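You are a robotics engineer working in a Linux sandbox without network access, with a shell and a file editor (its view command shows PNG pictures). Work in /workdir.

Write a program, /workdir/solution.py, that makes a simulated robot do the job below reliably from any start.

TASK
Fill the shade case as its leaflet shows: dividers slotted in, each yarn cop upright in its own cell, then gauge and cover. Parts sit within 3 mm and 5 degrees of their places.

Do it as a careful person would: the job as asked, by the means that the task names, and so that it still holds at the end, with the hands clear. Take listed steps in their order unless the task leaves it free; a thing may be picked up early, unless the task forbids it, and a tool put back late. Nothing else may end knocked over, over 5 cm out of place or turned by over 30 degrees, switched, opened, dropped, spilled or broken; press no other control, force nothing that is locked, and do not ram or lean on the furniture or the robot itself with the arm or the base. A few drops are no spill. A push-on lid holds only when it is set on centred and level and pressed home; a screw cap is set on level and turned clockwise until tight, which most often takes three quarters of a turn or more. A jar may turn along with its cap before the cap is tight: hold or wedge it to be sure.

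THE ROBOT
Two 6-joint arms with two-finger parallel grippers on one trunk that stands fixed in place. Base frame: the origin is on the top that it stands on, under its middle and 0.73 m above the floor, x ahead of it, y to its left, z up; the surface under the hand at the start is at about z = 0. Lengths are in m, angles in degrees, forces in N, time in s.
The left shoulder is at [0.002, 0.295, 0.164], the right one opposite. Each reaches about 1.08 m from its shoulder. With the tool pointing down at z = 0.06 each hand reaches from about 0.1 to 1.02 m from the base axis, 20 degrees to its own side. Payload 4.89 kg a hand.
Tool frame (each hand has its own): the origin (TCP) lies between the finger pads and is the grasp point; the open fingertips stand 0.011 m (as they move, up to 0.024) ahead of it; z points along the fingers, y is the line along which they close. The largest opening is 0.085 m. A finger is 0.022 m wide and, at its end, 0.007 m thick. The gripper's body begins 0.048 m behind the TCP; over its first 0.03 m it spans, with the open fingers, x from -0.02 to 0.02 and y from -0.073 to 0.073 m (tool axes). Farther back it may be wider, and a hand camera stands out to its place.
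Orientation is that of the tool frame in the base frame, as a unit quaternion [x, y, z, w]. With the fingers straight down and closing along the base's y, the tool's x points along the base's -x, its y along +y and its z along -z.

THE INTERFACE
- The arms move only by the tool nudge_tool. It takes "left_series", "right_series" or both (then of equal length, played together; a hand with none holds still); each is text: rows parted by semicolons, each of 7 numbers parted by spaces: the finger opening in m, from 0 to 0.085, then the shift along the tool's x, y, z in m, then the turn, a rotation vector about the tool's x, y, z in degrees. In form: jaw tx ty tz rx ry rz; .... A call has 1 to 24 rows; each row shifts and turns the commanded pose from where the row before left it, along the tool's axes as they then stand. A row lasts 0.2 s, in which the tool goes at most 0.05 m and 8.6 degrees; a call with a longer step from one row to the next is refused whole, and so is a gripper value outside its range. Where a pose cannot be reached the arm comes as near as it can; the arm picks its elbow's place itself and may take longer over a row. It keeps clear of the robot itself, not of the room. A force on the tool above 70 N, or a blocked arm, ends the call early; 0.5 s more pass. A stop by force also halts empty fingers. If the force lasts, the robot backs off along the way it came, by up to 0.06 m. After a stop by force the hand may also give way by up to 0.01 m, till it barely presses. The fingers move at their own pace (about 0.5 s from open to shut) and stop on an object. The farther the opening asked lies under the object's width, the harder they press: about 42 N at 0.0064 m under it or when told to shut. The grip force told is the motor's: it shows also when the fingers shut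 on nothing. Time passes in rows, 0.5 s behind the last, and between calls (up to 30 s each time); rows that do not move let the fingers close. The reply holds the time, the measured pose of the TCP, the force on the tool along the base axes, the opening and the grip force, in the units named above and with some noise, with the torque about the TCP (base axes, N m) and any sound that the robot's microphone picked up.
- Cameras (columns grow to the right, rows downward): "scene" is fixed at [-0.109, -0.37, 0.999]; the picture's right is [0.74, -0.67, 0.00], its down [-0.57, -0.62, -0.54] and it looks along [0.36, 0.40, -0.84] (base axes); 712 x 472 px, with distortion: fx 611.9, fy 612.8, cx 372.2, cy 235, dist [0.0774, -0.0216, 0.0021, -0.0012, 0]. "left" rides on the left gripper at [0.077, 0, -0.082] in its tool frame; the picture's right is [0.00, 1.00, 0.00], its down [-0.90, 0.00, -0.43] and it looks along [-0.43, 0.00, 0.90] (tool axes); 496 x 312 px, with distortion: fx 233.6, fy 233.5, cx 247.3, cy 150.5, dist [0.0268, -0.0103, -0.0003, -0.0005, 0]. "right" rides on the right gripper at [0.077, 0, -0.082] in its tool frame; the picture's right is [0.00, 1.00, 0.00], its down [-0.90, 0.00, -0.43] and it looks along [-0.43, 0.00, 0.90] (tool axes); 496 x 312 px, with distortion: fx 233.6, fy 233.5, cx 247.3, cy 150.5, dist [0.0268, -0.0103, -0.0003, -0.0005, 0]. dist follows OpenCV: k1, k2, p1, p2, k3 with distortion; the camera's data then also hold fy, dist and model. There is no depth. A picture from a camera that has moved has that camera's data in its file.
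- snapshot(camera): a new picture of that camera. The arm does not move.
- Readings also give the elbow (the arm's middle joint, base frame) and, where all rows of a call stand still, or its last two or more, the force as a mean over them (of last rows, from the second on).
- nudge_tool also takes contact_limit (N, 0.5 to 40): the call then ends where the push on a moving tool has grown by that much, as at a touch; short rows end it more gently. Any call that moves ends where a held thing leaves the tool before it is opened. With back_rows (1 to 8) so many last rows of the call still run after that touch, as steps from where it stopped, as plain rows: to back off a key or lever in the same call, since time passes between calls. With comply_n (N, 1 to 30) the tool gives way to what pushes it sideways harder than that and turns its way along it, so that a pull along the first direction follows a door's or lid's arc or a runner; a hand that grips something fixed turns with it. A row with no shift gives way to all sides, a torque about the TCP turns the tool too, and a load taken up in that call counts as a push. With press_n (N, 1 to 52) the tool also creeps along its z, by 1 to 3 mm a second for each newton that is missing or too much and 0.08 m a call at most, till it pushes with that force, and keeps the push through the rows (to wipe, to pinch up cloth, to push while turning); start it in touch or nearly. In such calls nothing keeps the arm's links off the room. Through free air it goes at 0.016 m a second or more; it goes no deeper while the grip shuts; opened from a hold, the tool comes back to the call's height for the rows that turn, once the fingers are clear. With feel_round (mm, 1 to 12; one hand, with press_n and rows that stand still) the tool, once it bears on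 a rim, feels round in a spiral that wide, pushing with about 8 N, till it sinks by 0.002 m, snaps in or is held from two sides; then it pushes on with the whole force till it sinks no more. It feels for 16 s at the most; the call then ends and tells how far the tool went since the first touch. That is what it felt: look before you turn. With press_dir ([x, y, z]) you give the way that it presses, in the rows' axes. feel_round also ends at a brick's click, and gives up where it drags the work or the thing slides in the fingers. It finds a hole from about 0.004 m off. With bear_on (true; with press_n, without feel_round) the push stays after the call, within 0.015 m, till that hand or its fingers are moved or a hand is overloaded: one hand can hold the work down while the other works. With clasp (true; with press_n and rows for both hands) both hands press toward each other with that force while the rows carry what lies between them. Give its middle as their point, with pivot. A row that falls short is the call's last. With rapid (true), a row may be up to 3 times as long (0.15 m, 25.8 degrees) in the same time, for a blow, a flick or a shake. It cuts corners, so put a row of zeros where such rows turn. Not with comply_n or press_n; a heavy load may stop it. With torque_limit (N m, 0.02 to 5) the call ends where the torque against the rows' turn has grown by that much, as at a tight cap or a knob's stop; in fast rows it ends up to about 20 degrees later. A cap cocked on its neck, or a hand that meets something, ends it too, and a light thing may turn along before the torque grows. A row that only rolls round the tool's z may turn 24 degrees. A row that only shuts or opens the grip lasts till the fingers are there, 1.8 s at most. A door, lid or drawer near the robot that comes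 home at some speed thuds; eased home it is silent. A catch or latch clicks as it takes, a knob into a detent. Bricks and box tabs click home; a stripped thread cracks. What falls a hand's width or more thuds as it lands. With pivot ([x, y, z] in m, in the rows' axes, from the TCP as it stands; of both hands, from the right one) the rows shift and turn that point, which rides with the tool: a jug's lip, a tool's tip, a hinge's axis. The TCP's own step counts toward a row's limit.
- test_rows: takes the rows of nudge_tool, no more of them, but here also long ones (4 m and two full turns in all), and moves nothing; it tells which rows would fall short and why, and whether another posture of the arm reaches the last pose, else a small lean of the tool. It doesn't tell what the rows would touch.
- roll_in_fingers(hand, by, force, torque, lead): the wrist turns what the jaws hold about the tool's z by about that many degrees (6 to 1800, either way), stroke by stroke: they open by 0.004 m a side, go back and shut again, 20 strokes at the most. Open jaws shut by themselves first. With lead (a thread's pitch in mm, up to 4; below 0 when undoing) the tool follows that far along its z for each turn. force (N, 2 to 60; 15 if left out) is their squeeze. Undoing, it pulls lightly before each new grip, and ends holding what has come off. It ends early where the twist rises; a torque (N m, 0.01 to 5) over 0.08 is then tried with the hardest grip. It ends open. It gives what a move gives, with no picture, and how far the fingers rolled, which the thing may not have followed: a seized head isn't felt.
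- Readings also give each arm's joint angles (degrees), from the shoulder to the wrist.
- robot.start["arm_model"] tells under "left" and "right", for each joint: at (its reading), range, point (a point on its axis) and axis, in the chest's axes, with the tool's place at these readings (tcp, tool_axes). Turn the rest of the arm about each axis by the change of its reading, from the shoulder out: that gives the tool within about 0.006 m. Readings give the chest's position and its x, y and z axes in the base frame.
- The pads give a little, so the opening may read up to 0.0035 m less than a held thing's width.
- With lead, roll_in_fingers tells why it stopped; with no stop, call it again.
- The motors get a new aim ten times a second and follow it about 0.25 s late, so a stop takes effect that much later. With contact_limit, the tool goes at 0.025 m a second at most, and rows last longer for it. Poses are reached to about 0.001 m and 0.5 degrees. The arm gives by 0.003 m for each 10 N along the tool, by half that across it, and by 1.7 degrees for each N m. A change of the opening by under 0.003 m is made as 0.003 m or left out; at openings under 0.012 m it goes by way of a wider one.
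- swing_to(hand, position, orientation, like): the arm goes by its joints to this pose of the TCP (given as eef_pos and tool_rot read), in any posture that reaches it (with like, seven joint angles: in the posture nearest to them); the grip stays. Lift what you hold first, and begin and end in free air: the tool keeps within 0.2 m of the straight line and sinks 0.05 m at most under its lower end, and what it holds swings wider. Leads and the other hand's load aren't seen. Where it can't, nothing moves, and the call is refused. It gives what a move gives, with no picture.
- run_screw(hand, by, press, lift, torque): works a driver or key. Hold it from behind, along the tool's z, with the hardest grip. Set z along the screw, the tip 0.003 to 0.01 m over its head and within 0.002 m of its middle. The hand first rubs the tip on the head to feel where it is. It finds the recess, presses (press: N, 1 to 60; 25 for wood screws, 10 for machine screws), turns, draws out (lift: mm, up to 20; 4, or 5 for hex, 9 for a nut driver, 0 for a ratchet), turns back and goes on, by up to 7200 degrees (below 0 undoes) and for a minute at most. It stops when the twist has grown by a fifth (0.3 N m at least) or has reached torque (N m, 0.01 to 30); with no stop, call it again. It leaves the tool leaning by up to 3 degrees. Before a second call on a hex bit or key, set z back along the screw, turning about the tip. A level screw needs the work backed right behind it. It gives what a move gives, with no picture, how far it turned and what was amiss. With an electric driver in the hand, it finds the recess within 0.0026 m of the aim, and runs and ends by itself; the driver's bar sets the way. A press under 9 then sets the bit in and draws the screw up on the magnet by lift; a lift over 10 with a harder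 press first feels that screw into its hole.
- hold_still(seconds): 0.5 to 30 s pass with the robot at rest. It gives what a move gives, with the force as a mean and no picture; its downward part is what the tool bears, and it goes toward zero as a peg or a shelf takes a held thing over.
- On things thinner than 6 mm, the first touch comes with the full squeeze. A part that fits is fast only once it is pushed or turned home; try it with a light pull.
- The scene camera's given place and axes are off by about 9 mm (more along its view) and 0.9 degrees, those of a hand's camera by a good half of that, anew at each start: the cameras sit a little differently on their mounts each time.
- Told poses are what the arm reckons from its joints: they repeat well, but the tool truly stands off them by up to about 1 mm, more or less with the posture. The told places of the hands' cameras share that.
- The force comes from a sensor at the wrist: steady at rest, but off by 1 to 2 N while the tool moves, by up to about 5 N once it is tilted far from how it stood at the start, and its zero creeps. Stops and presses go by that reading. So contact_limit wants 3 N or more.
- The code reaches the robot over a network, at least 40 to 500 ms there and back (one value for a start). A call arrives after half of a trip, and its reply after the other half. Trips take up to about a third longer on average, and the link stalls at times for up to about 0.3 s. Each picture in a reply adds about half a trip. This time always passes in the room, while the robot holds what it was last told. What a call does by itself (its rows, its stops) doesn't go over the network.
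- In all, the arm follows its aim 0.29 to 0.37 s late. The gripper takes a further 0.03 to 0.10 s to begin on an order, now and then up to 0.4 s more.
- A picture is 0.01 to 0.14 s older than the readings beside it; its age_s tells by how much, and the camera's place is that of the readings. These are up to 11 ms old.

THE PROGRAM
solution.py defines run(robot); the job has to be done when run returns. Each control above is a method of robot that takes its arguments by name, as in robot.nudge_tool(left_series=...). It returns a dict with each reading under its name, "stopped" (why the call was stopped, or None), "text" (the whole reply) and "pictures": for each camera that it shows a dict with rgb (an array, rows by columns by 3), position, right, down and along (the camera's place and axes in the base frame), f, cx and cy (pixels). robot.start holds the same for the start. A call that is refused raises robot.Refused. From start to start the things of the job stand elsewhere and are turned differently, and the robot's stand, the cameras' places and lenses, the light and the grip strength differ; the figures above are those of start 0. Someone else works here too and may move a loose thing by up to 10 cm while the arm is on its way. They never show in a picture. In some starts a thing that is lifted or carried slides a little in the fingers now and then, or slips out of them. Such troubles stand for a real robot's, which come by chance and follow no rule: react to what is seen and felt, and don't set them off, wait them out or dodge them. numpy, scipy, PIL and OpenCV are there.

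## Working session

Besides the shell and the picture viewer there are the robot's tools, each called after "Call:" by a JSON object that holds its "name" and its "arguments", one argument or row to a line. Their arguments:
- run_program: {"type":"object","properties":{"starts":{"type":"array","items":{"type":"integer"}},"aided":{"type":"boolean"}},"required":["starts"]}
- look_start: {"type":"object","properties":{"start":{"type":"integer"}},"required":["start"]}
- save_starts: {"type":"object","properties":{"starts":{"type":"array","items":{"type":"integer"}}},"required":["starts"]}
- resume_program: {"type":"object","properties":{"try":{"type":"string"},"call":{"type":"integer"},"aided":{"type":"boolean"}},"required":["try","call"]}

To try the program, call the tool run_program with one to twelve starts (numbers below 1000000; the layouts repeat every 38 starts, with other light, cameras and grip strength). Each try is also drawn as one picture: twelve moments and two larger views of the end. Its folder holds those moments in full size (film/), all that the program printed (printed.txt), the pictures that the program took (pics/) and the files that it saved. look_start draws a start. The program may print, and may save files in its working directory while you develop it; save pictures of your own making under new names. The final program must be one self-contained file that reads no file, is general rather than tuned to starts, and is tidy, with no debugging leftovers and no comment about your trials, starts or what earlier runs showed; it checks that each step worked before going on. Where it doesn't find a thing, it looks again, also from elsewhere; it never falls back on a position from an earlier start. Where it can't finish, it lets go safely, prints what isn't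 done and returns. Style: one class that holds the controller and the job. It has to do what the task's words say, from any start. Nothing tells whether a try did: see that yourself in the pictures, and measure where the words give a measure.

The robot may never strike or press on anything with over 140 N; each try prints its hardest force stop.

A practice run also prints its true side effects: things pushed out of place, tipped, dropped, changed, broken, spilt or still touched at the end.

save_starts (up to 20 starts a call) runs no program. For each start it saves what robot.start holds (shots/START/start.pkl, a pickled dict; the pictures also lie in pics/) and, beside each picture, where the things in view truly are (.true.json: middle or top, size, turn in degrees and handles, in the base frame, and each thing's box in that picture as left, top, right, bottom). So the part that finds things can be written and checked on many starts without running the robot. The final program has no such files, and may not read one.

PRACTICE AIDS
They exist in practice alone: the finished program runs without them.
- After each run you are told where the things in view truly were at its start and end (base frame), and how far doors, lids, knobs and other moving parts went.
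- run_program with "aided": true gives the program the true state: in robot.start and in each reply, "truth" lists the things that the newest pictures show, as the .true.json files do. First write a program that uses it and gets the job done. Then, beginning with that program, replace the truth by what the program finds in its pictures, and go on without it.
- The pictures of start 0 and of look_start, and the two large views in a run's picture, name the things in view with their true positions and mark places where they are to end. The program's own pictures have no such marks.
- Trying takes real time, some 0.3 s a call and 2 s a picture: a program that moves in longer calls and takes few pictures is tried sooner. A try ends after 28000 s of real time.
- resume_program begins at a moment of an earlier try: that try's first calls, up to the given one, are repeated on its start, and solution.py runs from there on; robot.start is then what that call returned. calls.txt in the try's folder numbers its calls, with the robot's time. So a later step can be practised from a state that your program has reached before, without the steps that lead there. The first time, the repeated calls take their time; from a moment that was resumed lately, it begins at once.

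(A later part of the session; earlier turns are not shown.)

```bash
cd /workdir; cat src/00_head.py src/10_geom.py src/20_image.py src/30_case.py
```

```text
"""Fills the shade case: long dividers, short dividers, twelve yarn cops, gauge, cover."""
from types import SimpleNamespace as Record

import cv2
import numpy as np
from scipy.spatial.transform import Rotation

X, Y, Z = np.eye(3)
DOWN = np.diag([-1.0, 1.0, -1.0])
HANDS = ("right", "left")

# The arm. The left one is the mirror image of the right one.
ARM_BASE = np.array([0.06, -0.42, 0.164])
UPPER_ARM, FOREARM, ARM_OFFSET, WRIST_LINK, HAND_LENGTH = 0.425, 0.392, 0.134, 0.1, 0.242
JOINT_LOW = np.radians([-165, -90, 12, -60, 25, -170])
JOINT_HIGH = np.radians([165, 105, 158, 265, 155, 170])
JOINT_WEIGHTS = np.array([3, 3, 3, 1.5, 1.5, 1])
RESTS = np.radians([(*joints, 90, 0) for joints in ((0, -35, 115, 80), (-25, -35, 115, 80), (0, -40, 100, 105),
                                                    (-25, -40, 100, 105), (25, -15, 80, 65), (55, 0, 55, 35), (80, 0, 50, 20))])
CAMERA_AT = np.array([0.077, 0.0, -0.0815])
OPEN, WRIST_MARGIN = 0.085, 0.04
POST = np.array([[0, 0, 0.02, 0.055], [0, 0, 0.07, 0.055], [0.03, 0, 0.12, 0.035]]
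                + [[-0.02 - 0.16 * k, 0, 0.1 + 0.7 * k, 0.03] for k in np.linspace(0, 1, 20)])

# Heights over the table, and the parts' sizes along their own axes (z is up as they are to stand).
MAT, CASE_FLOOR, GAUGE_FLOOR, RIM, CLEAR = 0.009, 0.017, 0.0315, 0.0488, 0.105
SIZE = {"long": (0.201, 0.004, 0.03), "short": (0.151, 0.004, 0.03), "gauge": (0.07, 0.005, 0.046),
        "cop": (0.036, 0.036, 0.069), "cover": (0.222, 0.188, 0.106)}

# The bench in the case's frame (the middle of the cells, on the table): middle, lean about y, size.
FIXTURES = [((0, 0, -0.5), 0, (3, 3, 1)),                      # table
            ((0.12, 0, 0), 0, (0.58, 0.86, 2 * MAT)),          # mat
            ((0, -1.11, 0), 0, (3, 1, 3)),                     # side wall
            ((0.91, 0, 0), 0, (1, 3, 3)),                      # back wall
            ((0.367, 0, 0.112), 30, (0.16, 0.425, 0.33)),      # leaflet
            ((-0.007, 0, 0), 0, (0.22, 0.27, 2 * CASE_FLOOR)), # the case's plinth, then its walls
            ((0.0773, 0, 0), 0, (0.0085, 0.213, 2 * RIM)), ((-0.0853, 0, 0), 0, (0.0246, 0.213, 2 * RIM)),
            ((-0.008, 0.1023, 0), 0, (0.179, 0.0086, 2 * RIM)), ((-0.008, -0.1023, 0), 0, (0.179, 0.0086, 2 * RIM))]
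ROWS, COLUMNS, GAUGE_SLOT = (0.05, 0.0, -0.05), (0.075, 0.025, -0.025, -0.075), -0.0846

# Where the cameras look from: offsets from the case, and spots in the case's frame with an offset from each.
CASE_VIEWS = np.array([(0.1, 0.1, 0.2), (-0.1, 0.12, 0.2), (-0.08, -0.14, 0.18), (0.1, -0.12, 0.2), (0, 0, 0.2)])
CASE_PANS = (0, 18, -18, 18, -22)
BENCH = np.array([-0.33, 0.3, -0.64, 0.6])
BENCH_VIEWS = {"right": [(0.15, -0.02, (-0.1, 0, 0.33)), (0.1, -0.2, (-0.02, 0.12, 0.28)), (0.1, -0.36, (-0.08, 0.02, 0.33)),
                         (-0.12, -0.42, (0.18, 0.06, 0.3)), (-0.05, -0.25, (0.03, -0.03, 0.32)), (-0.18, -0.2, (0.14, 0.05, 0.31)),
                         (-0.17, 0.03, (0.1, 0, 0.33))],
               "left": [(-0.06, 0.29, (0.17, 0.04, 0.24)), (-0.06, 0.29, (-0.12, -0.1, 0.24)), (0.11, 0.32, (-0.06, 0.06, 0.36)),
                        (0.12, 0.12, (-0.08, 0.06, 0.33))]}

# The leaflet's order, row by row from the back left, with each yarn's tones against the mat (see tones).
YARNS = {"red": (-0.76, 0.96, 0.41), "pink": (-0.11, 0.38, -0.08), "orange": (-0.48, 0.49, 1.0),
         "yellow": (-0.37, 0.06, 1.16), "green": (-0.71, -0.63, 0.23), "teal": (-0.53, -1.06, -0.65),
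         "blue": (-0.83, -0.3, -0.87), "purple": (-0.5, 0.45, -0.64), "white": (0.16, -0.04, -0.11),
         "grey": (-0.29, -0.05, -0.14), "brown": (-0.79, 0.28, 0.3), "black": (-1.06, -0.02, -0.13)}
TIP_TONES = (0.2, 0.03, 0.13)
BACKGROUNDS = {"mat": (0, 0, 0), "shade": (-0.4, 0.02, 0.05), "table": (0.12, 0.04, 0.11), "wood": (-0.15, 0.08, 0.3),
               "case": (-0.35, 0.17, 0.1)}


# ---------------------------------------------------------------- geometry

def unit(v):
    return v / np.maximum(np.linalg.norm(v, axis=-1, keepdims=True), 1e-12)


def dot(a, b):
    return (a * b).sum(-1)


def turn(axis, degrees):
    """Rotation matrices about an axis."""
    vector = np.radians(degrees)[..., None] * axis
    return Rotation.from_rotvec(vector.reshape(-1, 3)).as_matrix().reshape(vector.shape[:-1] + (3, 3))


def frame(position=(0, 0, 0), axes=np.eye(3)):
    """4 x 4 poses from positions and rotation matrices."""
    position = np.asarray(position, float)
    pose = np.zeros(np.broadcast_shapes(position.shape[:-1], axes.shape[:-2]) + (4, 4))
    pose[..., :3, :3], pose[..., :3, 3], pose[..., 3, 3] = axes, position, 1.0
    return pose


def nudged(values):
    """The pose made of a shift (m) and a rotation vector (rad)."""
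    return frame(values[:3], Rotation.from_rotvec(values[3:]).as_matrix())


def inverse(pose):
    return np.linalg.inv(pose)


def apply(pose, points):
    return points @ np.swapaxes(pose[..., :3, :3], -1, -2) + pose[..., None, :3, 3]


def difference(a, b):
    """Shift (m) and rotation vector (degrees) from pose a to pose b, in the axes of a."""
    step = inverse(a) @ b
    return step[..., :3, 3], Rotation.from_matrix(step[..., :3, :3]).as_rotvec(degrees=True)


def close(a, b, shift, degrees):
    """Tells whether two poses differ by less than that shift and turn."""
    return bool(np.less(np.linalg.norm(difference(a, b), axis=1), (shift, degrees)).all())


def between(a, b, shares):
    """Poses on the straight way from a to b."""
    shift, rotation = difference(a, b)
    shares = np.asarray(shares, float)
    return a @ frame(shares[:, None] * shift, turn(unit(rotation), shares * np.linalg.norm(rotation)))


def grid(*axes):
    return np.stack(np.meshgrid(*axes, indexing="ij"), -1).reshape(-1, len(axes))


def other_hand(hand):
    return HANDS[hand == "right"]


def mirrored(hand, poses):
    flip = np.diag([1.0, -1.0, 1.0, 1.0])
    return poses if hand == "right" else flip @ poses @ flip


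def joints_for(hand, poses):
    """Joint angles for tool poses, elbow up; NaN where a pose is out of range."""
    poses = mirrored(hand, poses)
    across, ahead = poses[..., :3, 0], poses[..., :3, 2]
    wrist = poses[..., :3, 3] - HAND_LENGTH * ahead - ARM_BASE
    with np.errstate(invalid="ignore"):
        pan = np.arctan2(wrist[..., 1], wrist[..., 0]) - np.arcsin(ARM_OFFSET / np.hypot(wrist[..., 0], wrist[..., 1]))
        out = np.stack([np.cos(pan), np.sin(pan), 0 * pan], -1)
        side = np.cross(Z, out)
        link = unit(np.cross(ahead, side))
        far, high = dot(wrist - WRIST_LINK * link, out), (wrist - WRIST_LINK * link)[..., 2]
        elbow = np.arccos((far ** 2 + high ** 2 - UPPER_ARM ** 2 - FOREARM ** 2) / (2 * UPPER_ARM * FOREARM))
        shoulder = np.arctan2(far, high) - np.arctan2(FOREARM * np.sin(elbow), UPPER_ARM + FOREARM * np.cos(elbow))
        bend = shoulder + elbow + np.arctan2(link[..., 2], dot(link, out))
        roll = np.arctan2(dot(np.cross(across, link), ahead), -dot(link, across))
        joints = np.stack([pan, shoulder, elbow, bend, np.arccos(dot(ahead, side)), roll], -1)
        return np.where(((joints > JOINT_LOW) & (joints < JOINT_HIGH)).all(-1, keepdims=True), joints, np.nan)


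def arm_shape(hand, joints):
    """The tool poses for joint angles, and the spheres (x, y, z, radius) that fill the arm's links."""
    pan, shoulder, elbow, bend, swivel, roll = np.moveaxis(joints, -1, 0)[..., None]
    out = np.cos(pan) * X + np.sin(pan) * Y
    side = np.cross(Z, out)
    upper, fore, link = (np.sin(a) * out + np.cos(a) * Z
                         for a in (shoulder, shoulder + elbow, shoulder + elbow - bend + np.pi / 2))
    ahead = np.cos(swivel) * side + np.sin(swivel) * np.cross(side, link)
    across = -np.cos(roll) * link - np.sin(roll) * np.cross(ahead, link)
    knee = ARM_BASE + UPPER_ARM * upper
    end = knee + FOREARM * fore
    wrist = end + ARM_OFFSET * side + WRIST_LINK * link
    tool = frame(wrist + HAND_LENGTH * ahead, np.stack([across, np.cross(ahead, across), ahead], -1))
    links = [(ARM_BASE - 0.15 * Z + 0 * out, 0.17 * Z, 5, 0.07),
             (ARM_BASE + 0.07 * side, 0.085 * side, 3, 0.064),
             (ARM_BASE + 0.138 * side + 0.05 * upper, 0.33 * upper, 8, 0.057),
             (knee + 0.02 * side, 0.135 * side, 4, 0.064),
             (knee + 0.007 * side + 0.05 * fore, 0.3 * fore, 8, 0.046),
             (end - 0.018 * side, 0.125 * side, 4, 0.045),
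             (wrist - 0.122 * link, 0.09 * link, 3, 0.045),
             (wrist - 0.022 * ahead, 0.085 * ahead, 4, 0.045)]
    centres = np.stack([start + share * run for start, run, count, _ in links for share in np.linspace(0, 1, count)], -2)
    radii = np.array([radius for _, _, count, radius in links for _ in range(count)])
    centres = centres if hand == "right" else centres * [1, -1, 1]
    return mirrored(hand, tool), np.concatenate([centres, radii[:, None] + 0 * centres[..., :1]], -1)


def joint_line(a, b):
    """Closely spaced joint angles from a to b."""
    return np.linspace(a, b, int(np.abs((b - a) * JOINT_WEIGHTS).max() / 0.08) + 2)


def fingertips(opening):
    """How far the fingertips stand ahead of the TCP."""
    return 0.024 - 0.013 * (opening / OPEN) ** 2.5


def hand_spheres(opening):
    """The spheres that fill the gripper and its camera, in the tool frame."""
    half, tip = opening / 2, fingertips(opening)
    spheres = [(0, 0, -0.145, 0.04), (0, 0, -0.118, 0.04), (0.084, 0, -0.097, 0.024), (0.052, 0, -0.112, 0.014)]
    for s in (1, -1):
        spheres += [(0, s * 0.017, -0.072, 0.025), (-0.04, 0, -0.098 + s * 0.008, 0.023)]
        for x in (-0.006, 0.006):
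            spheres += [(x, s * (half + 0.0038), tip - 0.005, 0.0055), (x, s * (half + 0.006), tip - 0.014, 0.007),
                        (x, s * (half + 0.007), tip - 0.024, 0.007), (x, s * (half + 0.007), tip - 0.034, 0.008),
                        (x, s * (half + 0.016), tip - 0.048, 0.013), (x, s * (half / 2 + 0.036), tip / 2 - 0.06, 0.013),
                        (x, s * 0.054, -0.073, 0.014), (x, s * (half / 2 + 0.012), tip / 2 - 0.056, 0.012)]
    return np.array(spheres)


def carried(poses, spheres):
    centres = apply(poses, spheres[:, :3])
    return np.concatenate([centres, spheres[:, 3:] + 0 * centres[..., :1]], -1)


def solid(pose, size, round_=False):
    """A box, or a cylinder along its z, about the middle given by pose."""
    return Record(pose=pose, half=np.asarray(size) / 2, round_=round_)


def distance_to(solids, points):
    """Signed distance from points to the nearest of the solids."""
    nearest = np.full(points.shape[:-1], 1.0)
    for shape in solids:
        local = np.abs((points - shape.pose[:3, 3]) @ shape.pose[:3, :3])
        if shape.round_:
            local[..., 0], local[..., 1] = np.hypot(local[..., 0], local[..., 1]), 0.0
        excess = local - shape.half
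        outside = np.maximum(excess, 0)
        nearest = np.minimum(nearest, np.sqrt(dot(outside, outside)) + np.minimum(excess.max(-1), 0))
    return nearest


def first_hit(solids, starts, lines):
    """How far rays go before they meet the box round one of the solids."""
    nearest = np.full(lines.shape[:-1], np.inf)
    for shape in solids:
        start, line = (starts - shape.pose[:3, 3]) @ shape.pose[:3, :3], lines @ shape.pose[:3, :3] + 1e-12
        enter, leave = (-np.sign(line) * shape.half - start) / line, (np.sign(line) * shape.half - start) / line
        enter, leave = np.maximum(enter.max(-1), 0), leave.min(-1)
        nearest = np.where(enter < leave, np.minimum(nearest, enter), nearest)
    return nearest


def fixtures(case):
    """The table, the mat, the two walls, the leaflet and the case as solids."""
    return [solid(case @ frame(middle, turn(Y, lean)), size) for middle, lean, size in FIXTURES]


def gap_between(a, b):
    """The smallest gap between two sets of spheres."""
    squares = dot(a[..., :3], a[..., :3])[..., None] + dot(b[..., :3], b[..., :3])[..., None, :] \
        - 2 * a[..., :3] @ np.swapaxes(b[..., :3], -1, -2)
    return (np.sqrt(np.maximum(squares, 0)) - a[..., 3:] - b[..., None, :, 3]).min((-1, -2))


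def hull(kind):
    """Points along the edges of a part, as spheres, in its own frame."""
    half = np.array(SIZE[kind]) / 2
    if kind == "cop":
        points = np.concatenate([turn(Z, np.arange(0, 360, 45)) @ (0.018 * X + z * Z) for z in (-0.034, -0.01, 0.015)]
                                + [[0.03 * Z]])
    else:
        points = grid(*[np.linspace(-h, h, int(h / 0.01) + 1) if h > 0.005 else [0.0] for h in half])
        points = points[(np.abs(points) > half - 0.004).sum(1) >= 2]
    return np.c_[points, np.zeros(len(points))]


# ---------------------------------------------------------------- pictures

def project(view, points, pose=None):
    """The pixels at which points appear; far outside the picture for points behind the camera."""
    pose = view.pose if pose is None else pose
    local = (points - pose[:3, 3]) @ pose[:3, :3]
    depth = np.maximum(local[..., 2], 1e-4)
    x, y = local[..., 0] / depth, local[..., 1] / depth
    k1, k2, p1, p2 = view.dist[:4]
    r2 = np.minimum(x * x + y * y, 3.0)
    radial = 1 + k1 * r2 + k2 * r2 * r2
    bent = np.stack([x * radial + 2 * p1 * x * y + p2 * (r2 + 2 * np.minimum(x * x, 3)),
                     y * radial + 2 * p2 * x * y + p1 * (r2 + 2 * np.minimum(y * y, 3))], -1)
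    return np.clip(view.centre + view.focal * bent, -2000, 2000)


def sight_lines(view, pixels):
    matrix = np.array([[view.focal[0], 0, view.centre[0]], [0, view.focal[1], view.centre[1]], [0, 0, 1]])
    flat = cv2.undistortPoints(np.asarray(pixels, float).reshape(-1, 1, 2), matrix, view.dist)[:, 0]
    return unit(np.c_[flat, np.ones(len(flat))]) @ view.pose[:3, :3].T


def sample(image, pixels, mode=cv2.INTER_LINEAR):
    flat = pixels.reshape(-1, 2).astype(np.float32)
    padded = np.concatenate([flat, np.zeros((-len(flat) % 256 + 256, 2), np.float32)]).reshape(-1, 256, 2)
    values = cv2.remap(image, padded, None, mode, borderMode=cv2.BORDER_REPLICATE)
    return values.reshape((-1,) + image.shape[2:])[:len(flat)].reshape(pixels.shape[:-1] + image.shape[2:])


def free_sight(view, case):
    """For each pixel, how far the camera sees before the robot is in the way; against the walls and the leaflet, just past the fingers."""
    height, width = view.rgb.shape[:2]
    lines = sight_lines(view, grid(np.arange(1.5, height, 4), np.arange(1.5, width, 4))[:, ::-1])
    centres, radii = view.robot[:, :3] - view.pose[:3, 3], view.robot[:, 3] + 0.001
    apart = np.linalg.norm(centres, axis=1) > radii + 0.012
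    along = lines @ centres[apart].T
    inside = radii[apart] ** 2 - dot(centres, centres)[apart] + along ** 2
    depth = np.where((inside > 0) & (along > 0), along - 0.7 * np.sqrt(np.abs(inside)), 9.0).min(1)
    if case is not None:
        bench = fixtures(case)
        backdrop = [solid(shape.pose, 2 * shape.half + 0.012) for shape in bench[2:5]]
        backed = first_hit(backdrop, view.pose[:3, 3], lines) < first_hit(bench[:1], view.pose[:3, 3], lines)
        depth[backed] = np.minimum(depth[backed], 0.17)
    return cv2.resize(depth.reshape(-1, len(range(1, width, 4))).astype(np.float32), (width, height),
                      interpolation=cv2.INTER_NEAREST)


def in_sight(view, points, solids=()):
    """Which points the picture shows, with neither the robot nor one of the solids before them."""
    pixels = project(view, points)
    back = view.pose[:3, 3] - points
    seen = ((pixels > 2) & (pixels < np.array(view.rgb.shape[1::-1]) - 3)).all(-1)
    seen &= sample(view.depth, pixels, cv2.INTER_NEAREST) > np.linalg.norm(back, axis=-1)
    if solids:
        lines = unit(back[seen])
        seen[seen] = first_hit(solids, points[seen] + 0.006 * lines, lines) > np.linalg.norm(back[seen], axis=-1)
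    return seen


def tones(view, reference):
    """Lightness, red-green and yellow-blue of each pixel against a reference colour, as logarithms."""
    red, green, blue = np.moveaxis(np.log(view.rgb / np.float32(reference) + np.float32(0.08)), -1, 0)
    return np.dstack([(red + green + blue) / 3 - 0.077, red - green, (red + green) / 2 - blue]).astype(np.float32)


def from_above(views, feature, height, area, cell, solids=()):
    """The mean of a feature over the views, as a map of the level plane at that height."""
    xs, ys = np.arange(area[0], area[1], cell), np.arange(area[2], area[3], cell)
    points = grid(xs, ys, [height]).reshape(len(xs), len(ys), 3)
    total, count = 0.0, 0.0
    for view in views:
        seen = in_sight(view, points, solids)
        total, count = total + seen * sample(feature(view), project(view, points)), count + seen
    return Record(values=(total / np.maximum(count, 1)).astype(np.float32), points=points, cell=cell)


def best_matches(plan, pattern, radius, yaws, count=1, apart=0.0):
    """The best places, as (score, pose), for a pattern of weights that is given as a function of its own x and y."""
    steps = np.arange(-int(radius / plan.cell), int(radius / plan.cell) + 1) * plan.cell
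    spots = grid(steps, steps, [0.0])
    best, best_yaw = np.full(plan.values.shape, -np.inf), np.zeros(plan.values.shape)
    for yaw in yaws:
        weights = pattern(*np.abs(spots @ turn(Z, yaw)).T[:2]).reshape(len(steps), -1)
        weights = np.where(weights > 0, weights / weights[weights > 0].sum(), weights / max(-weights[weights < 0].sum(), 1))
        score = cv2.filter2D(plan.values, -1, weights.astype(np.float32), borderType=cv2.BORDER_CONSTANT)
        best_yaw, best = np.where(score > best, yaw, best_yaw), np.maximum(score, best)
    matches = []
    for _ in range(count):
        index = np.unravel_index(best.argmax(), best.shape)
        matches.append((best[index], frame(plan.points[index], turn(Z, best_yaw[index]))))
        along, across = np.moveaxis(np.abs(apply(inverse(matches[-1][1]), plan.points)), -1, 0)[:2]
        best[(along < apart) & (across < 0.015)] = -np.inf
    return matches


def find_steps(image, pixels, normals, reach):
    """Where the image falls most steeply along each normal: the offset in pixels, and by how much."""
    offsets = np.arange(-reach - 1.5, reach + 1.6, 0.5)
    spots = pixels[:, None] + offsets[:, None] * normals[:, None]
    along = (normals[:, ::-1] * [1, -1])[:, None]
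    profile = sum(sample(image, spots + k * along, cv2.INTER_CUBIC) for k in (-1, 0, 1)) / 3
    fall, offsets = profile[:, :-2] - profile[:, 2:], offsets[1:-1]
    peak = (fall[:, 1:-1] >= fall[:, :-2]) & (fall[:, 1:-1] >= fall[:, 2:])
    best = np.argmax(peak * fall[:, 1:-1] * np.exp(-0.5 * (offsets[1:-1] / reach) ** 2), 1)
    rows = np.arange(len(fall))
    before, top, after = fall[rows, best], fall[rows, best + 1], fall[rows, best + 2]
    shift = 0.25 * (before - after) / np.minimum(before - 2 * top + after, -1e-9)
    return offsets[best + 1] + np.clip(shift, -0.5, 0.5), top * peak[rows, best]


def best_shift(edges, slack):
    """The shift in the picture, up to slack pixels, that puts the most edge points on an edge."""
    steps = np.arange(-slack, slack + 0.1, 1.0 if slack < 9 else 2.0)
    shifts = grid(steps, steps)
    score = -0.05 * dot(shifts, shifts) / max(slack, 1) ** 2 * sum(len(edge[2]) for edge in edges)
    for image, least, pixels, normals in edges:
        fall = sample(image, pixels + shifts[:, None] - 1.5 * normals) - sample(image, pixels + shifts[:, None] + 1.5 * normals)
        score = score + np.tanh(fall / (4 * least)).sum(1)
    return shifts[score.argmax()]


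def fit_edges(views, edges, place, spread, rounds):
    """Moves a model until its edges lie on those in the pictures.

    place(values, view) gives the poses of the model and of the camera; edges(view, pose) gives, for each kind of
    edge, an image that falls across it, the least fall that counts, its points on the model and their normals in
    the picture. spread tells how far each value is expected from zero. Each round gives how many pixels the model
    as a whole, and then each point, may be off. Returns the values, and how many edge points were met of how many.
    """
    values = np.zeros(len(spread) + 1)
    spread = np.r_[spread, 0.5]
    for slack, reach in rounds:
        found, tried = [], 0
        for view in views:
            pose, camera = place(values, view)
            moved = Record(**{**vars(view), "pose": camera})
            kinds = [(image, least, project(moved, apply(pose, points)), normals, points)
                     for image, least, points, normals in edges(moved, pose) if len(points)]
            shift = best_shift([kind[:4] for kind in kinds], slack) if slack and kinds else 0.0
            for image, least, pixels, normals, points in kinds:
                pixels = pixels + shift
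                offsets, falls = find_steps(image, pixels, normals, reach)
                good = falls > least
                found.append((view, points[good], (pixels + offsets[:, None] * normals)[good], normals[good]))
                tried += len(points)
        if sum(len(points) for _, points, _, _ in found) < 8:
            return values[:-1], 0, tried

        def misses(trial):
            poses = {id(view): place(trial, view) for view in views}
            return np.concatenate([dot(pixels - project(view, apply(poses[id(view)][0], points), poses[id(view)][1]), normals)
                                   - trial[-1] for view, points, pixels, normals in found])

        for scale in max(0.35, reach / 5) + np.array([slack / 2, slack / 6, 0, 0]):
            miss = misses(values)
            slopes = np.stack([(misses(values + step) - miss) / 0.01 for step in np.diag(0.01 * spread)], 1)
            weights = 1 / (scale ** 2 + miss ** 2) / 4
            values = values - spread * np.linalg.solve(slopes.T * weights @ slopes + np.eye(len(values)),
                                                       slopes.T @ (weights * miss) + values / spread)
    return values[:-1], (np.abs(misses(values)) < 1.0).sum(), tried


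def seen_edges(view, pose, points, tangents, outward, solids):
    """Those of a model's edge points that are in sight, and their normals in the picture, to the side of outward."""
    pixels, ahead, aside = (project(view, apply(pose, points + 1e-4 * step)) for step in (0, tangents, outward))
    normals = unit((ahead - pixels)[:, ::-1] * [1, -1])
    seen = in_sight(view, apply(pose, points), solids)
    return points[seen], (normals * np.sign(dot(aside - pixels, normals))[:, None])[seen]


def outline(view, pose, corners, solids, count=56):
    """Points round the outline of a convex model, as far as in sight, and their outward normals in the picture."""
    pixels = project(view, apply(pose, corners))
    loop = cv2.convexHull(pixels.astype(np.float32), returnPoints=False)[:, 0]
    loop = np.r_[loop, loop[0]]
    runs = np.diff(pixels[loop], axis=0)
    lengths = np.r_[0, np.cumsum(np.linalg.norm(runs, axis=1))]
    marks = (np.arange(count) + 0.5) / count * lengths[-1]
    points = np.stack([np.interp(marks, lengths, column) for column in corners[loop].T], 1)
    seen = in_sight(view, apply(pose, points), solids)
    return points[seen], unit(runs[np.searchsorted(lengths, marks) - 1][:, ::-1] * [1, -1])[seen]


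def inside(view, pose, corners, points):
    """How many pixels inside the outline of a convex model its points appear."""
    loop = cv2.convexHull(project(view, apply(pose, corners)).astype(np.float32))
    return np.array([cv2.pointPolygonTest(loop, tuple(pixel), True) for pixel in project(view, apply(pose, points))])


def along_lines(lines):
    """Points, tangents and one more direction for lines given as (from, to, count, direction)."""
    rows = [(np.add(a, share * np.subtract(b, a)), unit(np.subtract(b, a)), direction)
            for a, b, count, direction in lines for share in (np.arange(count) + 0.5) / count]
    return [np.array(column, float) for column in zip(*rows)]


# ---------------------------------------------------------------- the case

def case_model():
    """Edges of the empty case with the way to their darker side: its outline, its inner rim, its grooves and slot."""
    back, front, side, inner_x, inner_y, groove = 0.0815, -0.0976, 0.1066, 0.073, 0.098, 0.0023
    high, low = RIM - 0.0013, RIM - 0.026
    outer = [((back, -0.1, high), (back, 0.1, high), 30, -X), ((front, -0.1, high), (front, 0.1, high), 30, X)]
    inner, upright, slot = [], [], []
    for s in (1, -1):
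        outer.append(((-0.09, s * side, high), (0.075, s * side, high), 25, -s * Y))
        inner += [((s * inner_x, c - 0.019, RIM), (s * inner_x, c + 0.019, RIM), 6, -s * X) for c in COLUMNS]
        inner += [((c - 0.019, s * inner_y, RIM), (c + 0.019, s * inner_y, RIM), 6, -s * Y) for c in ROWS]
        for t in (1, -1):
            upright += [((s * inner_x, c + t * groove, RIM - 0.003), (s * inner_x, c + t * groove, low), 4, -t * Y)
                        for c in (-0.05, 0, 0.05)]
            upright += [((c + t * groove, s * inner_y, RIM - 0.003), (c + t * groove, s * inner_y, low), 4, -t * X)
                        for c in (-0.025, 0.025)]
        slot += [((GAUGE_SLOT + s * 0.003, -0.032, RIM), (GAUGE_SLOT + s * 0.003, 0.032, RIM), 12, -s * X),
                 ((GAUGE_SLOT - 0.001, s * 0.0357, RIM), (GAUGE_SLOT + 0.001, s * 0.0357, RIM), 2, -s * Y)]
    return [along_lines(lines) for lines in (outer, inner, upright, slot)]


CASE_EDGES = case_model()


def case_edges(view, pose, solids=(), groups=(0, 1, 2, 3)):
    """The edges of the case that stand out in this view."""
    found = []
    for group in groups:
        points, tangents, dark = CASE_EDGES[group]
        back = apply(inverse(pose), view.pose[None, :3, 3]) - points
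        facing = -np.sign(points) * (1 - np.abs(dark)) * [1, 1, 0] if group == 2 else dark
        shown = dot(back, facing) > (0.4, 0.1, 0.3, -9)[group] * back[:, 2]
        found.append(seen_edges(view, pose, points[shown], tangents[shown], dark[shown], solids))
    return [(view.light, 0.008, *map(np.concatenate, zip(*found)))]


def find_case(view):
    """The rough pose of the case, as the darkest and reddest rectangle of its size, or None."""
    def pattern(x, y):
        beyond = np.maximum(x - 0.089, y - 0.106)
        return 1.0 * ((beyond < 0) & (beyond > -0.025)) - 1.0 * ((beyond > 0) & (beyond < 0.025))

    plan = from_above([view], lambda v: np.clip(2 * v.tones[..., 1] - v.tones[..., 0], 0, 0.8), RIM, (0.05, 0.7, -0.4, 0.45), 0.003)
    score, pose = best_matches(plan, pattern, 0.18, np.arange(-15, 16, 2.5))[0]
    if score < 0.3:
        return None
    rough = pose @ frame((0.008, 0, -RIM))
    values, met, tried = fit_edges([view], case_edges, lambda v, _: (rough @ level_shift(v), view.pose),
                                   [0.01, 0.01, 0.005, 0.05], ((8, 3), (3, 2), (0, 2)))
    return rough @ level_shift(values * [1, 1, 0, 1]) if met > 0.4 * tried else None


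def level_shift(values):
    """The pose made of a shift (m) and a turn about z (rad)."""
    return frame(values[:3], turn(Z, np.degrees(values[3])))


def fit_case_and_mount(views, case, mount):
    """The share of edges met, the case's pose and the camera's true place on its hand, from several views of one camera."""
    def place(values, view):
        return case @ level_shift(values), view.told @ mount @ nudged(values[4:10])

    spread = [0.01, 0.01, 0.001, 0.02] + [0.005] * 3 + [0.01] * 3
    values, met, tried = fit_edges(views, case_edges, place, spread, ((22, 5), (10, 4), (4, 3), (0, 2), (0, 2), (0, 1.5)))
    return met / max(tried, 1), case @ level_shift(values), mount @ nudged(values[4:])


def prepare(view, case, solids=()):
    """Adds what the finders work on: the robot's own outline, and colours measured against the mat's."""
    view.depth = free_sight(view, case)
    colours = view.rgb[view.depth > 1][::7]
    if case is not None:
        mat = apply(case, grid(np.arange(-0.16, 0.39, 0.01), np.arange(-0.42, 0.43, 0.01), [MAT + 0.002]))
        mat = mat[in_sight(view, mat, solids)]
        colours = sample(view.rgb, project(view, mat)) if len(mat) > 40 else colours
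    brighter = colours[colours.sum(1) >= np.percentile(colours.sum(1), 30)]
    view.reference = np.maximum(np.median(brighter, 0), 20)
    view.tones = tones(view, view.reference)
    view.light = np.float32(0.4 * (view.rgb @ [0.3, 0.59, 0.11] / view.reference.mean()) ** 2.2)
```

```bash
cd /workdir; cat src/35_cops.py src/40_kit.py src/45_grips.py
```

```text
# ---------------------------------------------------------------- the parts, as they look

def rings(profile, count):
    """Points and normals on a cop, for rings given as (radius, height over its foot, the normal's lean)."""
    spins = turn(Z, np.arange(count) * 360 / count)
    return (np.concatenate([spins @ (radius * X + (height - 0.0345) * Z) for radius, height, _ in profile]),
            np.concatenate([spins @ turn(Y, -lean) @ X for _, _, lean in profile]))


def box_skin(kind, offset):
    """Points and normals on a part's faces or, with an offset, that far out all round it."""
    points, normals = [], []
    for way in grid(*[[-1, 0, 1]] * 3):
        if np.abs(way).sum() == 1 or (offset and way.any()):
            spots = grid(*[[side * size / 2] if side else np.linspace(-size / 2, size / 2, int(size / 0.014) + 3)[1:-1]
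                           for side, size in zip(way, SIZE[kind])])
            points, normals = points + list(spots + offset * unit(way)), normals + [unit(way)] * len(spots)
    return np.array(points), np.array(normals)


def rectangle(half_x, half_y, height, count, sign=1):
    """The lines round a level rectangle, each with the way out of it (or into it)."""
    across = max(4, int(count * half_y / half_x))
    return [line for s in (1, -1) for line in (
        ((0.003 - half_x, s * half_y, height), (half_x - 0.003, s * half_y, height), count, sign * s * Y),
        ((s * half_x, -0.7 * half_y, height), (s * half_x, 0.7 * half_y, height), across, sign * s * X))]


# For each kind: where its colour shows (weight 1) and where it does not.
SKINS = {kind: [(1, *box_skin(kind, 0)), (-1, *box_skin(kind, 0.004))] for kind in ("long", "short", "gauge")}
SKINS["cop"] = [(1, *rings([(0.0175, height, 0) for height in (0.009, 0.022, 0.036, 0.05)] + [(0.012, 0.059, 45)], 10)),
                (-0.15, *rings([(0.012, 0, -90), (0.003, 0.069, 90)], 4)),
                (-1, *rings([(0.022, height, 0) for height in (0.01, 0.03, 0.05)]
                            + [(0.017, 0.064, 45), (0.014, 0.067, 70), (0.018, -0.002, -45), (0.012, -0.002, -85)], 12))]
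YARN = rings([(0.0172, 0.005, 0), (0.0177, 0.008, 0), (0.0176, 0.0536, 0), (0.006, 0.0638, 0)], 36)[0]
FOOT = rings([(0.0172, 0.005, 0)], 30)
TIP = rings([(0.0062, 0.0642, 0), (0.0062, 0.0675, 0), (0.0042, 0.069, 0)], 24)[0]
KNOB = rings([(0.0125, 0.0715, 0), (0.0125, 0.0835, 0), (0.0105, 0.0875, 0)], 24)[0]
SLOTS = [((c + s * 0.0023, -0.001, 0.015), (c + s * 0.0023, 0.001, 0.015), 2, -s * X) for c in (-0.05, 0, 0.05) for s in (1, -1)]
TOP_EDGES = {"long": along_lines(rectangle(0.1005, 0.002, 0.015, 24) + SLOTS),
             "short": along_lines(rectangle(0.0755, 0.002, 0.015, 24)),
             "cover": along_lines(rectangle(0.111, 0.094, 0.0245, 20) + rectangle(0.108, 0.091, 0.0245, 20, -1))}


def likeness(view, colour):
    """For each pixel, how likely it shows yarn of that colour, or brass."""
    if not hasattr(view, "likeness"):
        smooth, chances = cv2.GaussianBlur(view.tones, (0, 0), 0.7), {}
        for name, tone in {**YARNS, **BACKGROUNDS}.items():
            light, red, yellow = np.moveaxis(smooth - np.float32(tone), -1, 0)
            width = float(0.04 + 0.2 * np.hypot(tone[1], tone[2]))
            misfit = np.maximum(light / 0.25, -light / 0.45) ** 2 + (red ** 2 + yellow ** 2) / width ** 2
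            chances[name] = (1 + misfit / 8) ** -5 / width
        total = sum(chances.values()) + 0.01
        pale = (chances["white"] + chances["grey"]) * np.where(view.rgb[..., 0] > 250, np.float32(0.4), np.float32(1))
        view.likeness = {name: chance / total for name, chance in {**chances, "white": pale, "grey": pale}.items()}
        view.likeness["brass"] = np.clip(5 * (smooth[..., 2] - smooth[..., 1] + 0.3 * np.maximum(smooth[..., 0], 0)) - 1, 0, 1)
    return view.likeness[colour]


def lightness(views, pose):
    """How light a cop's yarn is against the bench round it."""
    levels, (_, points, normals) = [], SKINS["cop"][0]
    for view in views:
        skin = apply(pose, points)
        skin = skin[(dot(normals @ pose[:3, :3].T, unit(view.pose[:3, 3] - skin)) > 0.3) & in_sight(view, skin)]
        bench = pose[:3, 3] * [1, 1, 0] + turn(Z, np.arange(0, 360, 15)) @ (0.04 * X) + MAT * Z
        bench = bench[in_sight(view, bench)]
        if len(skin) > 8 and len(bench) > 8:
            levels.append(np.percentile(sample(view.tones, project(view, skin))[:, 0], 80)
                          - np.percentile(sample(view.tones, project(view, bench))[:, 0], 70))
    return np.median(levels) if levels else np.nan


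def scores(views, part, poses, solids=()):
    """How well the colours bear out a part at each pose (0 to 1), and how many pictures' worth of it is in sight."""
    total = worth = np.zeros(len(poses))
    for view in views:
        if not in_sight(view, poses[:, :3, 3]).any():
            continue
        eye, score = unit(apply(inverse(poses), view.pose[None, :3, 3])[:, 0]), 0.0
        for sign, points, normals in SKINS[part.kind][::-1]:
            facing = eye @ normals.T
            weights = np.maximum(0.35 - np.abs(facing) if sign == -1 else facing - 0.1, 0)
            spots = apply(poses, points)[weights > 0]
            values, seen = np.zeros(weights.shape), weights.copy()
            values[weights > 0] = sample(likeness(view, part.colour), project(view, spots))
            seen[weights > 0] *= in_sight(view, spots, solids)
            score = score + sign * dot(values, seen) / (seen.sum(1) + 1e-9)
        share = seen.sum(1) / (weights.sum(1) + 1e-9)
        total, worth = total + share * score, worth + share
    return total / (worth + 0.3), worth


def contrast(view, first, second):
    """An image that falls by 1 from where the picture has the first tones to where it has the second."""
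    change = np.subtract(first, second)
    direction = change * (0.25, 1, 1)
    return view.tones @ np.float32(direction / (direction @ change))


def part_edges(view, pose, part, solids):
    """The edges of a part that stand out in this view; of a cop among the others in the case, only its tip does."""
    if part.kind == "cop":
        (yarn, round_yarn), (tip, round_tip) = outline(view, pose, YARN, solids), outline(view, pose, TIP, solids, 16)
        bare = (inside(view, pose, TIP, yarn) < -1.5) & (yarn[:, 2] > -0.027)
        eye = apply(inverse(pose), view.pose[None, :3, 3])
        backed = (inside(view, pose, YARN, tip) > 1.5) & (eye[0, 2] > 0.035)
        foot, out = (values[dot(FOOT[1], unit(eye - FOOT[0])) > 0.15] for values in FOOT)
        into_wood = contrast(view, YARNS[part.colour], TIP_TONES)
        edges = [(-into_wood, 0.06, tip[backed], round_tip[backed]),
                 (contrast(view, YARNS[part.colour], 0), 0.06, yarn[bare], round_yarn[bare]),
                 (into_wood, 0.06, *seen_edges(view, pose, foot, np.cross(Z, out), -Z, solids))]
        return edges[:1] if part.done else edges
    if part.kind == "gauge":
        points, normals = outline(view, pose, grid(*np.outer(SIZE["gauge"], [-0.5, 0.5])), solids, 80)
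        upper = points[:, 2] > -0.008
        return [(view.tones @ np.float32([0.4, -1, 1]), 0.03, points[upper], normals[upper])]
    edges = seen_edges(view, pose, *TOP_EDGES[part.kind], solids)
    if part.kind == "cover":
        return [(view.tones[..., 2], 0.03, *edges), (view.tones[..., 1], 0.02, *outline(view, pose, KNOB, solids))]
    return [(view.light, 0.02, *edges)]


def fit_part(views, part, pose, spread, solids=(), axes=np.eye(3), rounds=((4, 4), (0, 3), (0, 2))):
    """Refines a part's pose on its edges. spread is for a shift along and a turn about the given axes."""
    middle = frame(pose[:3, 3], axes)

    def place(values, view):
        return middle @ nudged(values[:6]) @ inverse(middle) @ pose, view.pose

    values, met, tried = fit_edges(views, lambda view, at: part_edges(view, at, part, solids), place, spread, rounds)
    return Record(pose=place(values, views[0])[0], share=met / max(tried, 1), tried=tried)


# ---------------------------------------------------------------- searching

# How far from a rough pose a part that stays level is expected: shift (m) and turn (rad).
LEVEL = [0.004, 0.004, 0.0004, 0.002, 0.002, 0.03]

# What a find must reach: the score of its colour, the share of its edges that are met, and their product.
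LEAST = {"cop": (0.3, 0.42, 0.19), "gauge": (0.18, 0.52, 0.12)}


def ground(case, points):
    """The height of what a thing stands on at these points."""
    x, y = np.moveaxis(apply(inverse(case), points), -1, 0)[:2]
    return np.where((abs(x) < 0.075) & (abs(y) < 0.1), CASE_FLOOR, MAT * ((x > -0.179) & (abs(y) < 0.439)))


def resting(kind, case, places):
    """Poses at rest, from rows of x, y, yaw and lean. What neither stands nor lies is propped on the mat's edge."""
    x, y, yaw, lean = np.transpose(places)
    axes = turn(Z, yaw) @ turn(X, lean)
    height = ground(case, np.stack([x, y, 0 * x], 1)) * (lean % 90 == 0) + np.abs(axes[:, 2]) @ SIZE[kind] / 2
    return frame(np.stack([x, y, height], 1), axes)


def colour_spots(views, part, height, area, solids, count):
    """The points at a height, clear of the solids, where a part's colour shows most."""
    plan = from_above(views, lambda view: likeness(view, part.colour), height, np.add(area, [-0.04, 0.04] * 2), 0.004)
    blobs = cv2.morphologyEx(cv2.GaussianBlur(plan.values, (0, 0), 2), cv2.MORPH_TOPHAT, np.ones((15, 15)))
    blobs = np.pad(blobs[10:-10, 10:-10], 10)
    blobs[blobs > 0.08] *= distance_to(solids, plan.points[blobs > 0.08]) > (0.012 if part.kind == "cop" else 0.02)
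    for _ in range(count):
        if blobs.max() > 0.08:
            spot = plan.points[np.unravel_index(blobs.argmax(), blobs.shape)]
            blobs[np.linalg.norm(plan.points - spot, axis=-1) < 0.045] = 0
            yield spot


def climb(rate, starts, spread, count):
    """Searches at random, ever nearer to the best rows so far, for the row that rates highest; gives rating and row."""
    random, best = np.random.default_rng(0), starts
    for scale in (1, 0.5, 0.25, 0.12):
        trials = np.r_[best, best[np.arange(count) % len(best)] + random.normal(0, scale, (count, len(spread))) * spread]
        marks = rate(trials)
        best = trials[np.argsort(-marks)[:4]]
    return marks.max(), best[0]


def poses_at_rest(views, part, case, spot, solids):
    """For each way to stand or lie on the bench, the pose near a spot that the colours bear out best, as (score, pose)."""
    ways = [(0, 0), (0, 90), (180, 90)]
    if part.kind == "cop" and set(ground(case, spot + grid([-0.03, 0.03], [-0.03, 0.03], [0]))) == {0, MAT}:
        ways += [(0, 22), (180, 22)]
    for yaw, lean in ways:
        score, place = climb(lambda places: scores(views, part, resting(part.kind, case, places), solids)[0],
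                             grid([spot[0]], [spot[1]], yaw + np.arange(0, 180, 15), [lean]), (0.01, 0.01, 20, 0), 48)
        yield score - 0.03 * (lean == 22), resting(part.kind, case, [place])[0]


def poses_anyhow(views, part, spot, solids):
    """The pose near a spot, in any direction, that the colours bear out best, and its reverse, as (score, pose)."""
    def poses(rows):
        return frame(rows[:, :3], turn(Z, rows[:, 3]) @ turn(X, rows[:, 4]))

    def rate(rows):
        return scores(views, part, poses(rows), solids)[0]

    score, row = climb(rate, grid(*spot[:, None], np.arange(0, 360, 30), np.arange(15, 180, 30)), (0.01, 0.01, 0.012, 20, 20), 250)
    for flip in (0, 180):
        score, place = climb(rate, row[None] + (0, 0, 0, 0, flip), (0.004, 0.004, 0.004, 8, 8), 100)
        yield score, poses(place[None])[0]


def thin_lines(views, channel, height, area, solids):
    """A map, at that height, of what stands out as a thin line in one of the tones."""
    def feature(view):
        return np.minimum(cv2.morphologyEx(view.tones[..., channel], cv2.MORPH_TOPHAT, np.ones((15, 15))), 0.5)

    return from_above(views, feature, height, area, 0.002, solids)


def find_dividers(views, area, solids):
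    """The likeliest dividers that stand on the mat, by their light top edges, as (kind, pose)."""
    def pattern(x, y):
        return (x < 0.07) * (1.0 * (y < 0.002) - ((y > 0.004) & (y < 0.009)))

    plan, found = thin_lines(views, 0, 0.041, area, solids), []
    for score, pose in best_matches(plan, pattern, 0.075, np.arange(-90, 90, 2), 7, 0.14):
        steps = np.arange(-0.15, 0.1501, 0.002)
        spots = (apply(pose, grid(steps, [-0.007, -0.002, 0, 0.002, 0.007], [0])) - plan.points[0, 0]) / plan.cell
        values = sample(plan.values, spots[:, 1::-1]).reshape(-1, 5)
        present = np.clip(4 * (values[:, 1:4].max(1) - values[:, ::4].mean(1)) / score - 1.8, -1, 1)
        _, kind, middle = max((present[np.abs(steps - middle) < SIZE[kind][0] / 2].sum(), kind, middle)
                              for kind in ("long", "short") for middle in steps[np.abs(steps) < 0.05])
        if score > 0.15 and distance_to(solids, pose[:3, 3]) > 0.005:
            found.append((kind, pose @ frame((middle, 0, -0.015))))
    return found


def find_cover(views, area, solids):
    """The likeliest pose of the cover on the bench, by its brass frame."""
    def pattern(x, y):
        beyond = np.abs(np.maximum(x - 0.1095, y - 0.0925))
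        return 1.0 * (beyond < 0.002) - ((beyond > 0.003) & (beyond < 0.007))

    return best_matches(thin_lines(views, 2, 0.0865, area, solids), pattern, 0.155, np.arange(-90, 90, 2))[0][1] @ frame(-0.0245 * Z)


# ---------------------------------------------------------------- holding

HALF_TURN = frame(axes=turn(Z, 180))
PLATES = ("long", "short", "gauge")
WIDTH = {"long": 0.004, "short": 0.004, "gauge": 0.005, "cop": 0.036, "cover": 0.025}
TAKE = {"long": 0.02, "short": 0.02, "gauge": 0.017, "cop": 0.052, "cover": 0.05}
RELEASE = {"long": 0.014, "short": 0.014, "gauge": 0.0125, "cop": 0.044, "cover": 0.05}


def grips(kind):
    """The ways to hold a part, as its poses in the tool frame, and how much each is to be avoided."""
    def grip(ahead, lean, point, spin=0):
        return frame(ahead * Z, turn(Y, lean) @ turn(X, 180) @ turn(Z, spin)) @ frame(-np.array(point))

    if kind == "cop":
        ways = [(grip(0.014, lean, (0, 0, 0.0095)) if abs(lean) < 30 else grip(0.016, lean, (0, 0, 0.013)), abs(lean) / 40)
                for lean in (0, 12, -12, 25, -25, 40, -40, 55, -55, 70, -70, 80, -80, 95, -95, 110, -110, 125, -125)]
        ways += [(grip(0.016, lean, (0, 0, -0.021)), 4) for lean in (110, -110, 125, -125, 140, -140, 155, -155)]
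    elif kind == "cover":
        ways = [(grip(0, 0, (0, 0, 0.054), spin), 0.3 * (spin != 90)) for spin in range(0, 180, 30)]
    else:
        best, others = {"long": (0.025, (-0.035, -0.025, 0, 0.035)), "short": (0, (-0.008, 0.008, 0.048)),
                        "gauge": (0, (-0.012, 0.012, -0.024, 0.024))}[kind]
        ways = [(grip(0.016, lean, (x, 0, SIZE[kind][2] / 2 - 0.006 + 0.002 * (kind == "gauge"))), 40 * abs(x - best) + abs(lean) / 10)
                for x in (best, *others) for lean in (0, 15, -15, 30, -30)]
    if kind != "cop":
        ways += [(held_as @ HALF_TURN, dislike) for held_as, dislike in ways]
    return np.array([way[0] for way in ways]), np.array([way[1] for way in ways])


def alike(kind):
    """The turns about its own axis that make no difference to a part."""
    return frame(axes=turn(Z, np.arange(0, 360, 15 if kind == "cop" else 360)))


def shapes(kind, pose, shrink=0.0):
    """The solids that make up a part."""
    if kind == "cover":
        return [solid(pose @ frame(-0.014 * Z), (*SIZE[kind][:2], 0.078)), solid(pose, (0.025, 0.025, SIZE[kind][2]), True)]
    return [solid(pose, np.subtract(SIZE[kind], shrink * (kind == "cop")), kind == "cop")]


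def lowest(poses, spheres):
    """The height of the lowest point of spheres that ride on poses."""
    return (apply(poses, spheres[:, :3])[..., 2] - spheres[:, 3]).min(-1)


def way_in(kind, poses, tools):
    """For parts at poses and the tool poses that grip them: the way in along the fingers, then up until all is clear."""
    low = lowest(tools, hand_spheres(TAKE[kind]))
    hover = np.maximum((CLEAR - low) / np.maximum(-tools[..., 2, 2], 0.45), 0.05)[..., None]
    rise = np.maximum(CLEAR - np.minimum(lowest(poses, hull(kind)), low), 0.02)[..., None]
    return np.stack([tools @ frame(-share * hover * Z) for share in (1, 0.5, 0.2, 0)]
                    + [frame(share * rise * Z) @ tools for share in (0.3, 1)], -3)


def way_out(kind, poses, tools):
    """For parts set down at poses by the tool: the way down from where they are clear, and the empty hand's way back."""
    fingers = hand_spheres(RELEASE[kind])
    back = tools @ frame(-0.045 * Z)
    rise = np.maximum(CLEAR - np.minimum(lowest(poses, hull(kind)), lowest(tools, fingers)), 0.02)[..., None]
    return np.stack([frame(rise * Z) @ tools, frame(0.3 * rise * Z) @ tools, tools, tools @ frame(-0.02 * Z), back,
                     frame(np.maximum(CLEAR + 0.01 - lowest(back, fingers), 0)[..., None] * Z) @ back], -3)


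def settled(kind, case, pose):
    """The pose at rest on the bench that is meant by a measured one, if there is one near it."""
    lean = np.degrees(np.arccos(np.clip(pose[2, 2], -1, 1)))
    level = np.cross(Z, pose[:3, 2]) if lean > 45 else pose[:3, 0]
    rest = resting(kind, case, [(*pose[:2, 3], np.degrees(np.arctan2(level[1], level[0])), 90 * (lean > 45))])[0]
    return rest if abs(lean - 90 * (lean > 45)) < 5 and abs(rest[2, 3] - pose[2, 3]) < 0.004 else pose


def parts_in_order():
    """The parts in the leaflet's order, each with its place in the case's frame."""
    def part(name, kind, x, y, yaw=0, colour=None):
        home = frame((x, y, (GAUGE_FLOOR if kind == "gauge" else CASE_FLOOR) + SIZE[kind][2] / 2), turn(Z, yaw))
        return Record(name=name, kind=kind, colour=colour, home=home, pose=None, last=None, grip=None, done=False,
                      racked=True, failures=dict.fromkeys(HANDS, 0))

    return ([part(f"{where} long divider", "long", x, 0, 90) for where, x in (("back", 0.025), ("front", -0.025))]
            + [part(f"{where} short divider", "short", 0, y) for where, y in (("left", 0.05), ("middle", 0), ("right", -0.05))]
            + [part(f"{colour} cop", "cop", x, y, colour=colour) for colour, (x, y) in zip(YARNS, grid(ROWS, COLUMNS))]
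            + [part("gauge", "gauge", GAUGE_SLOT, 0, 90, "brass"), part("cover", "cover", -0.008, 0, 90)])
```

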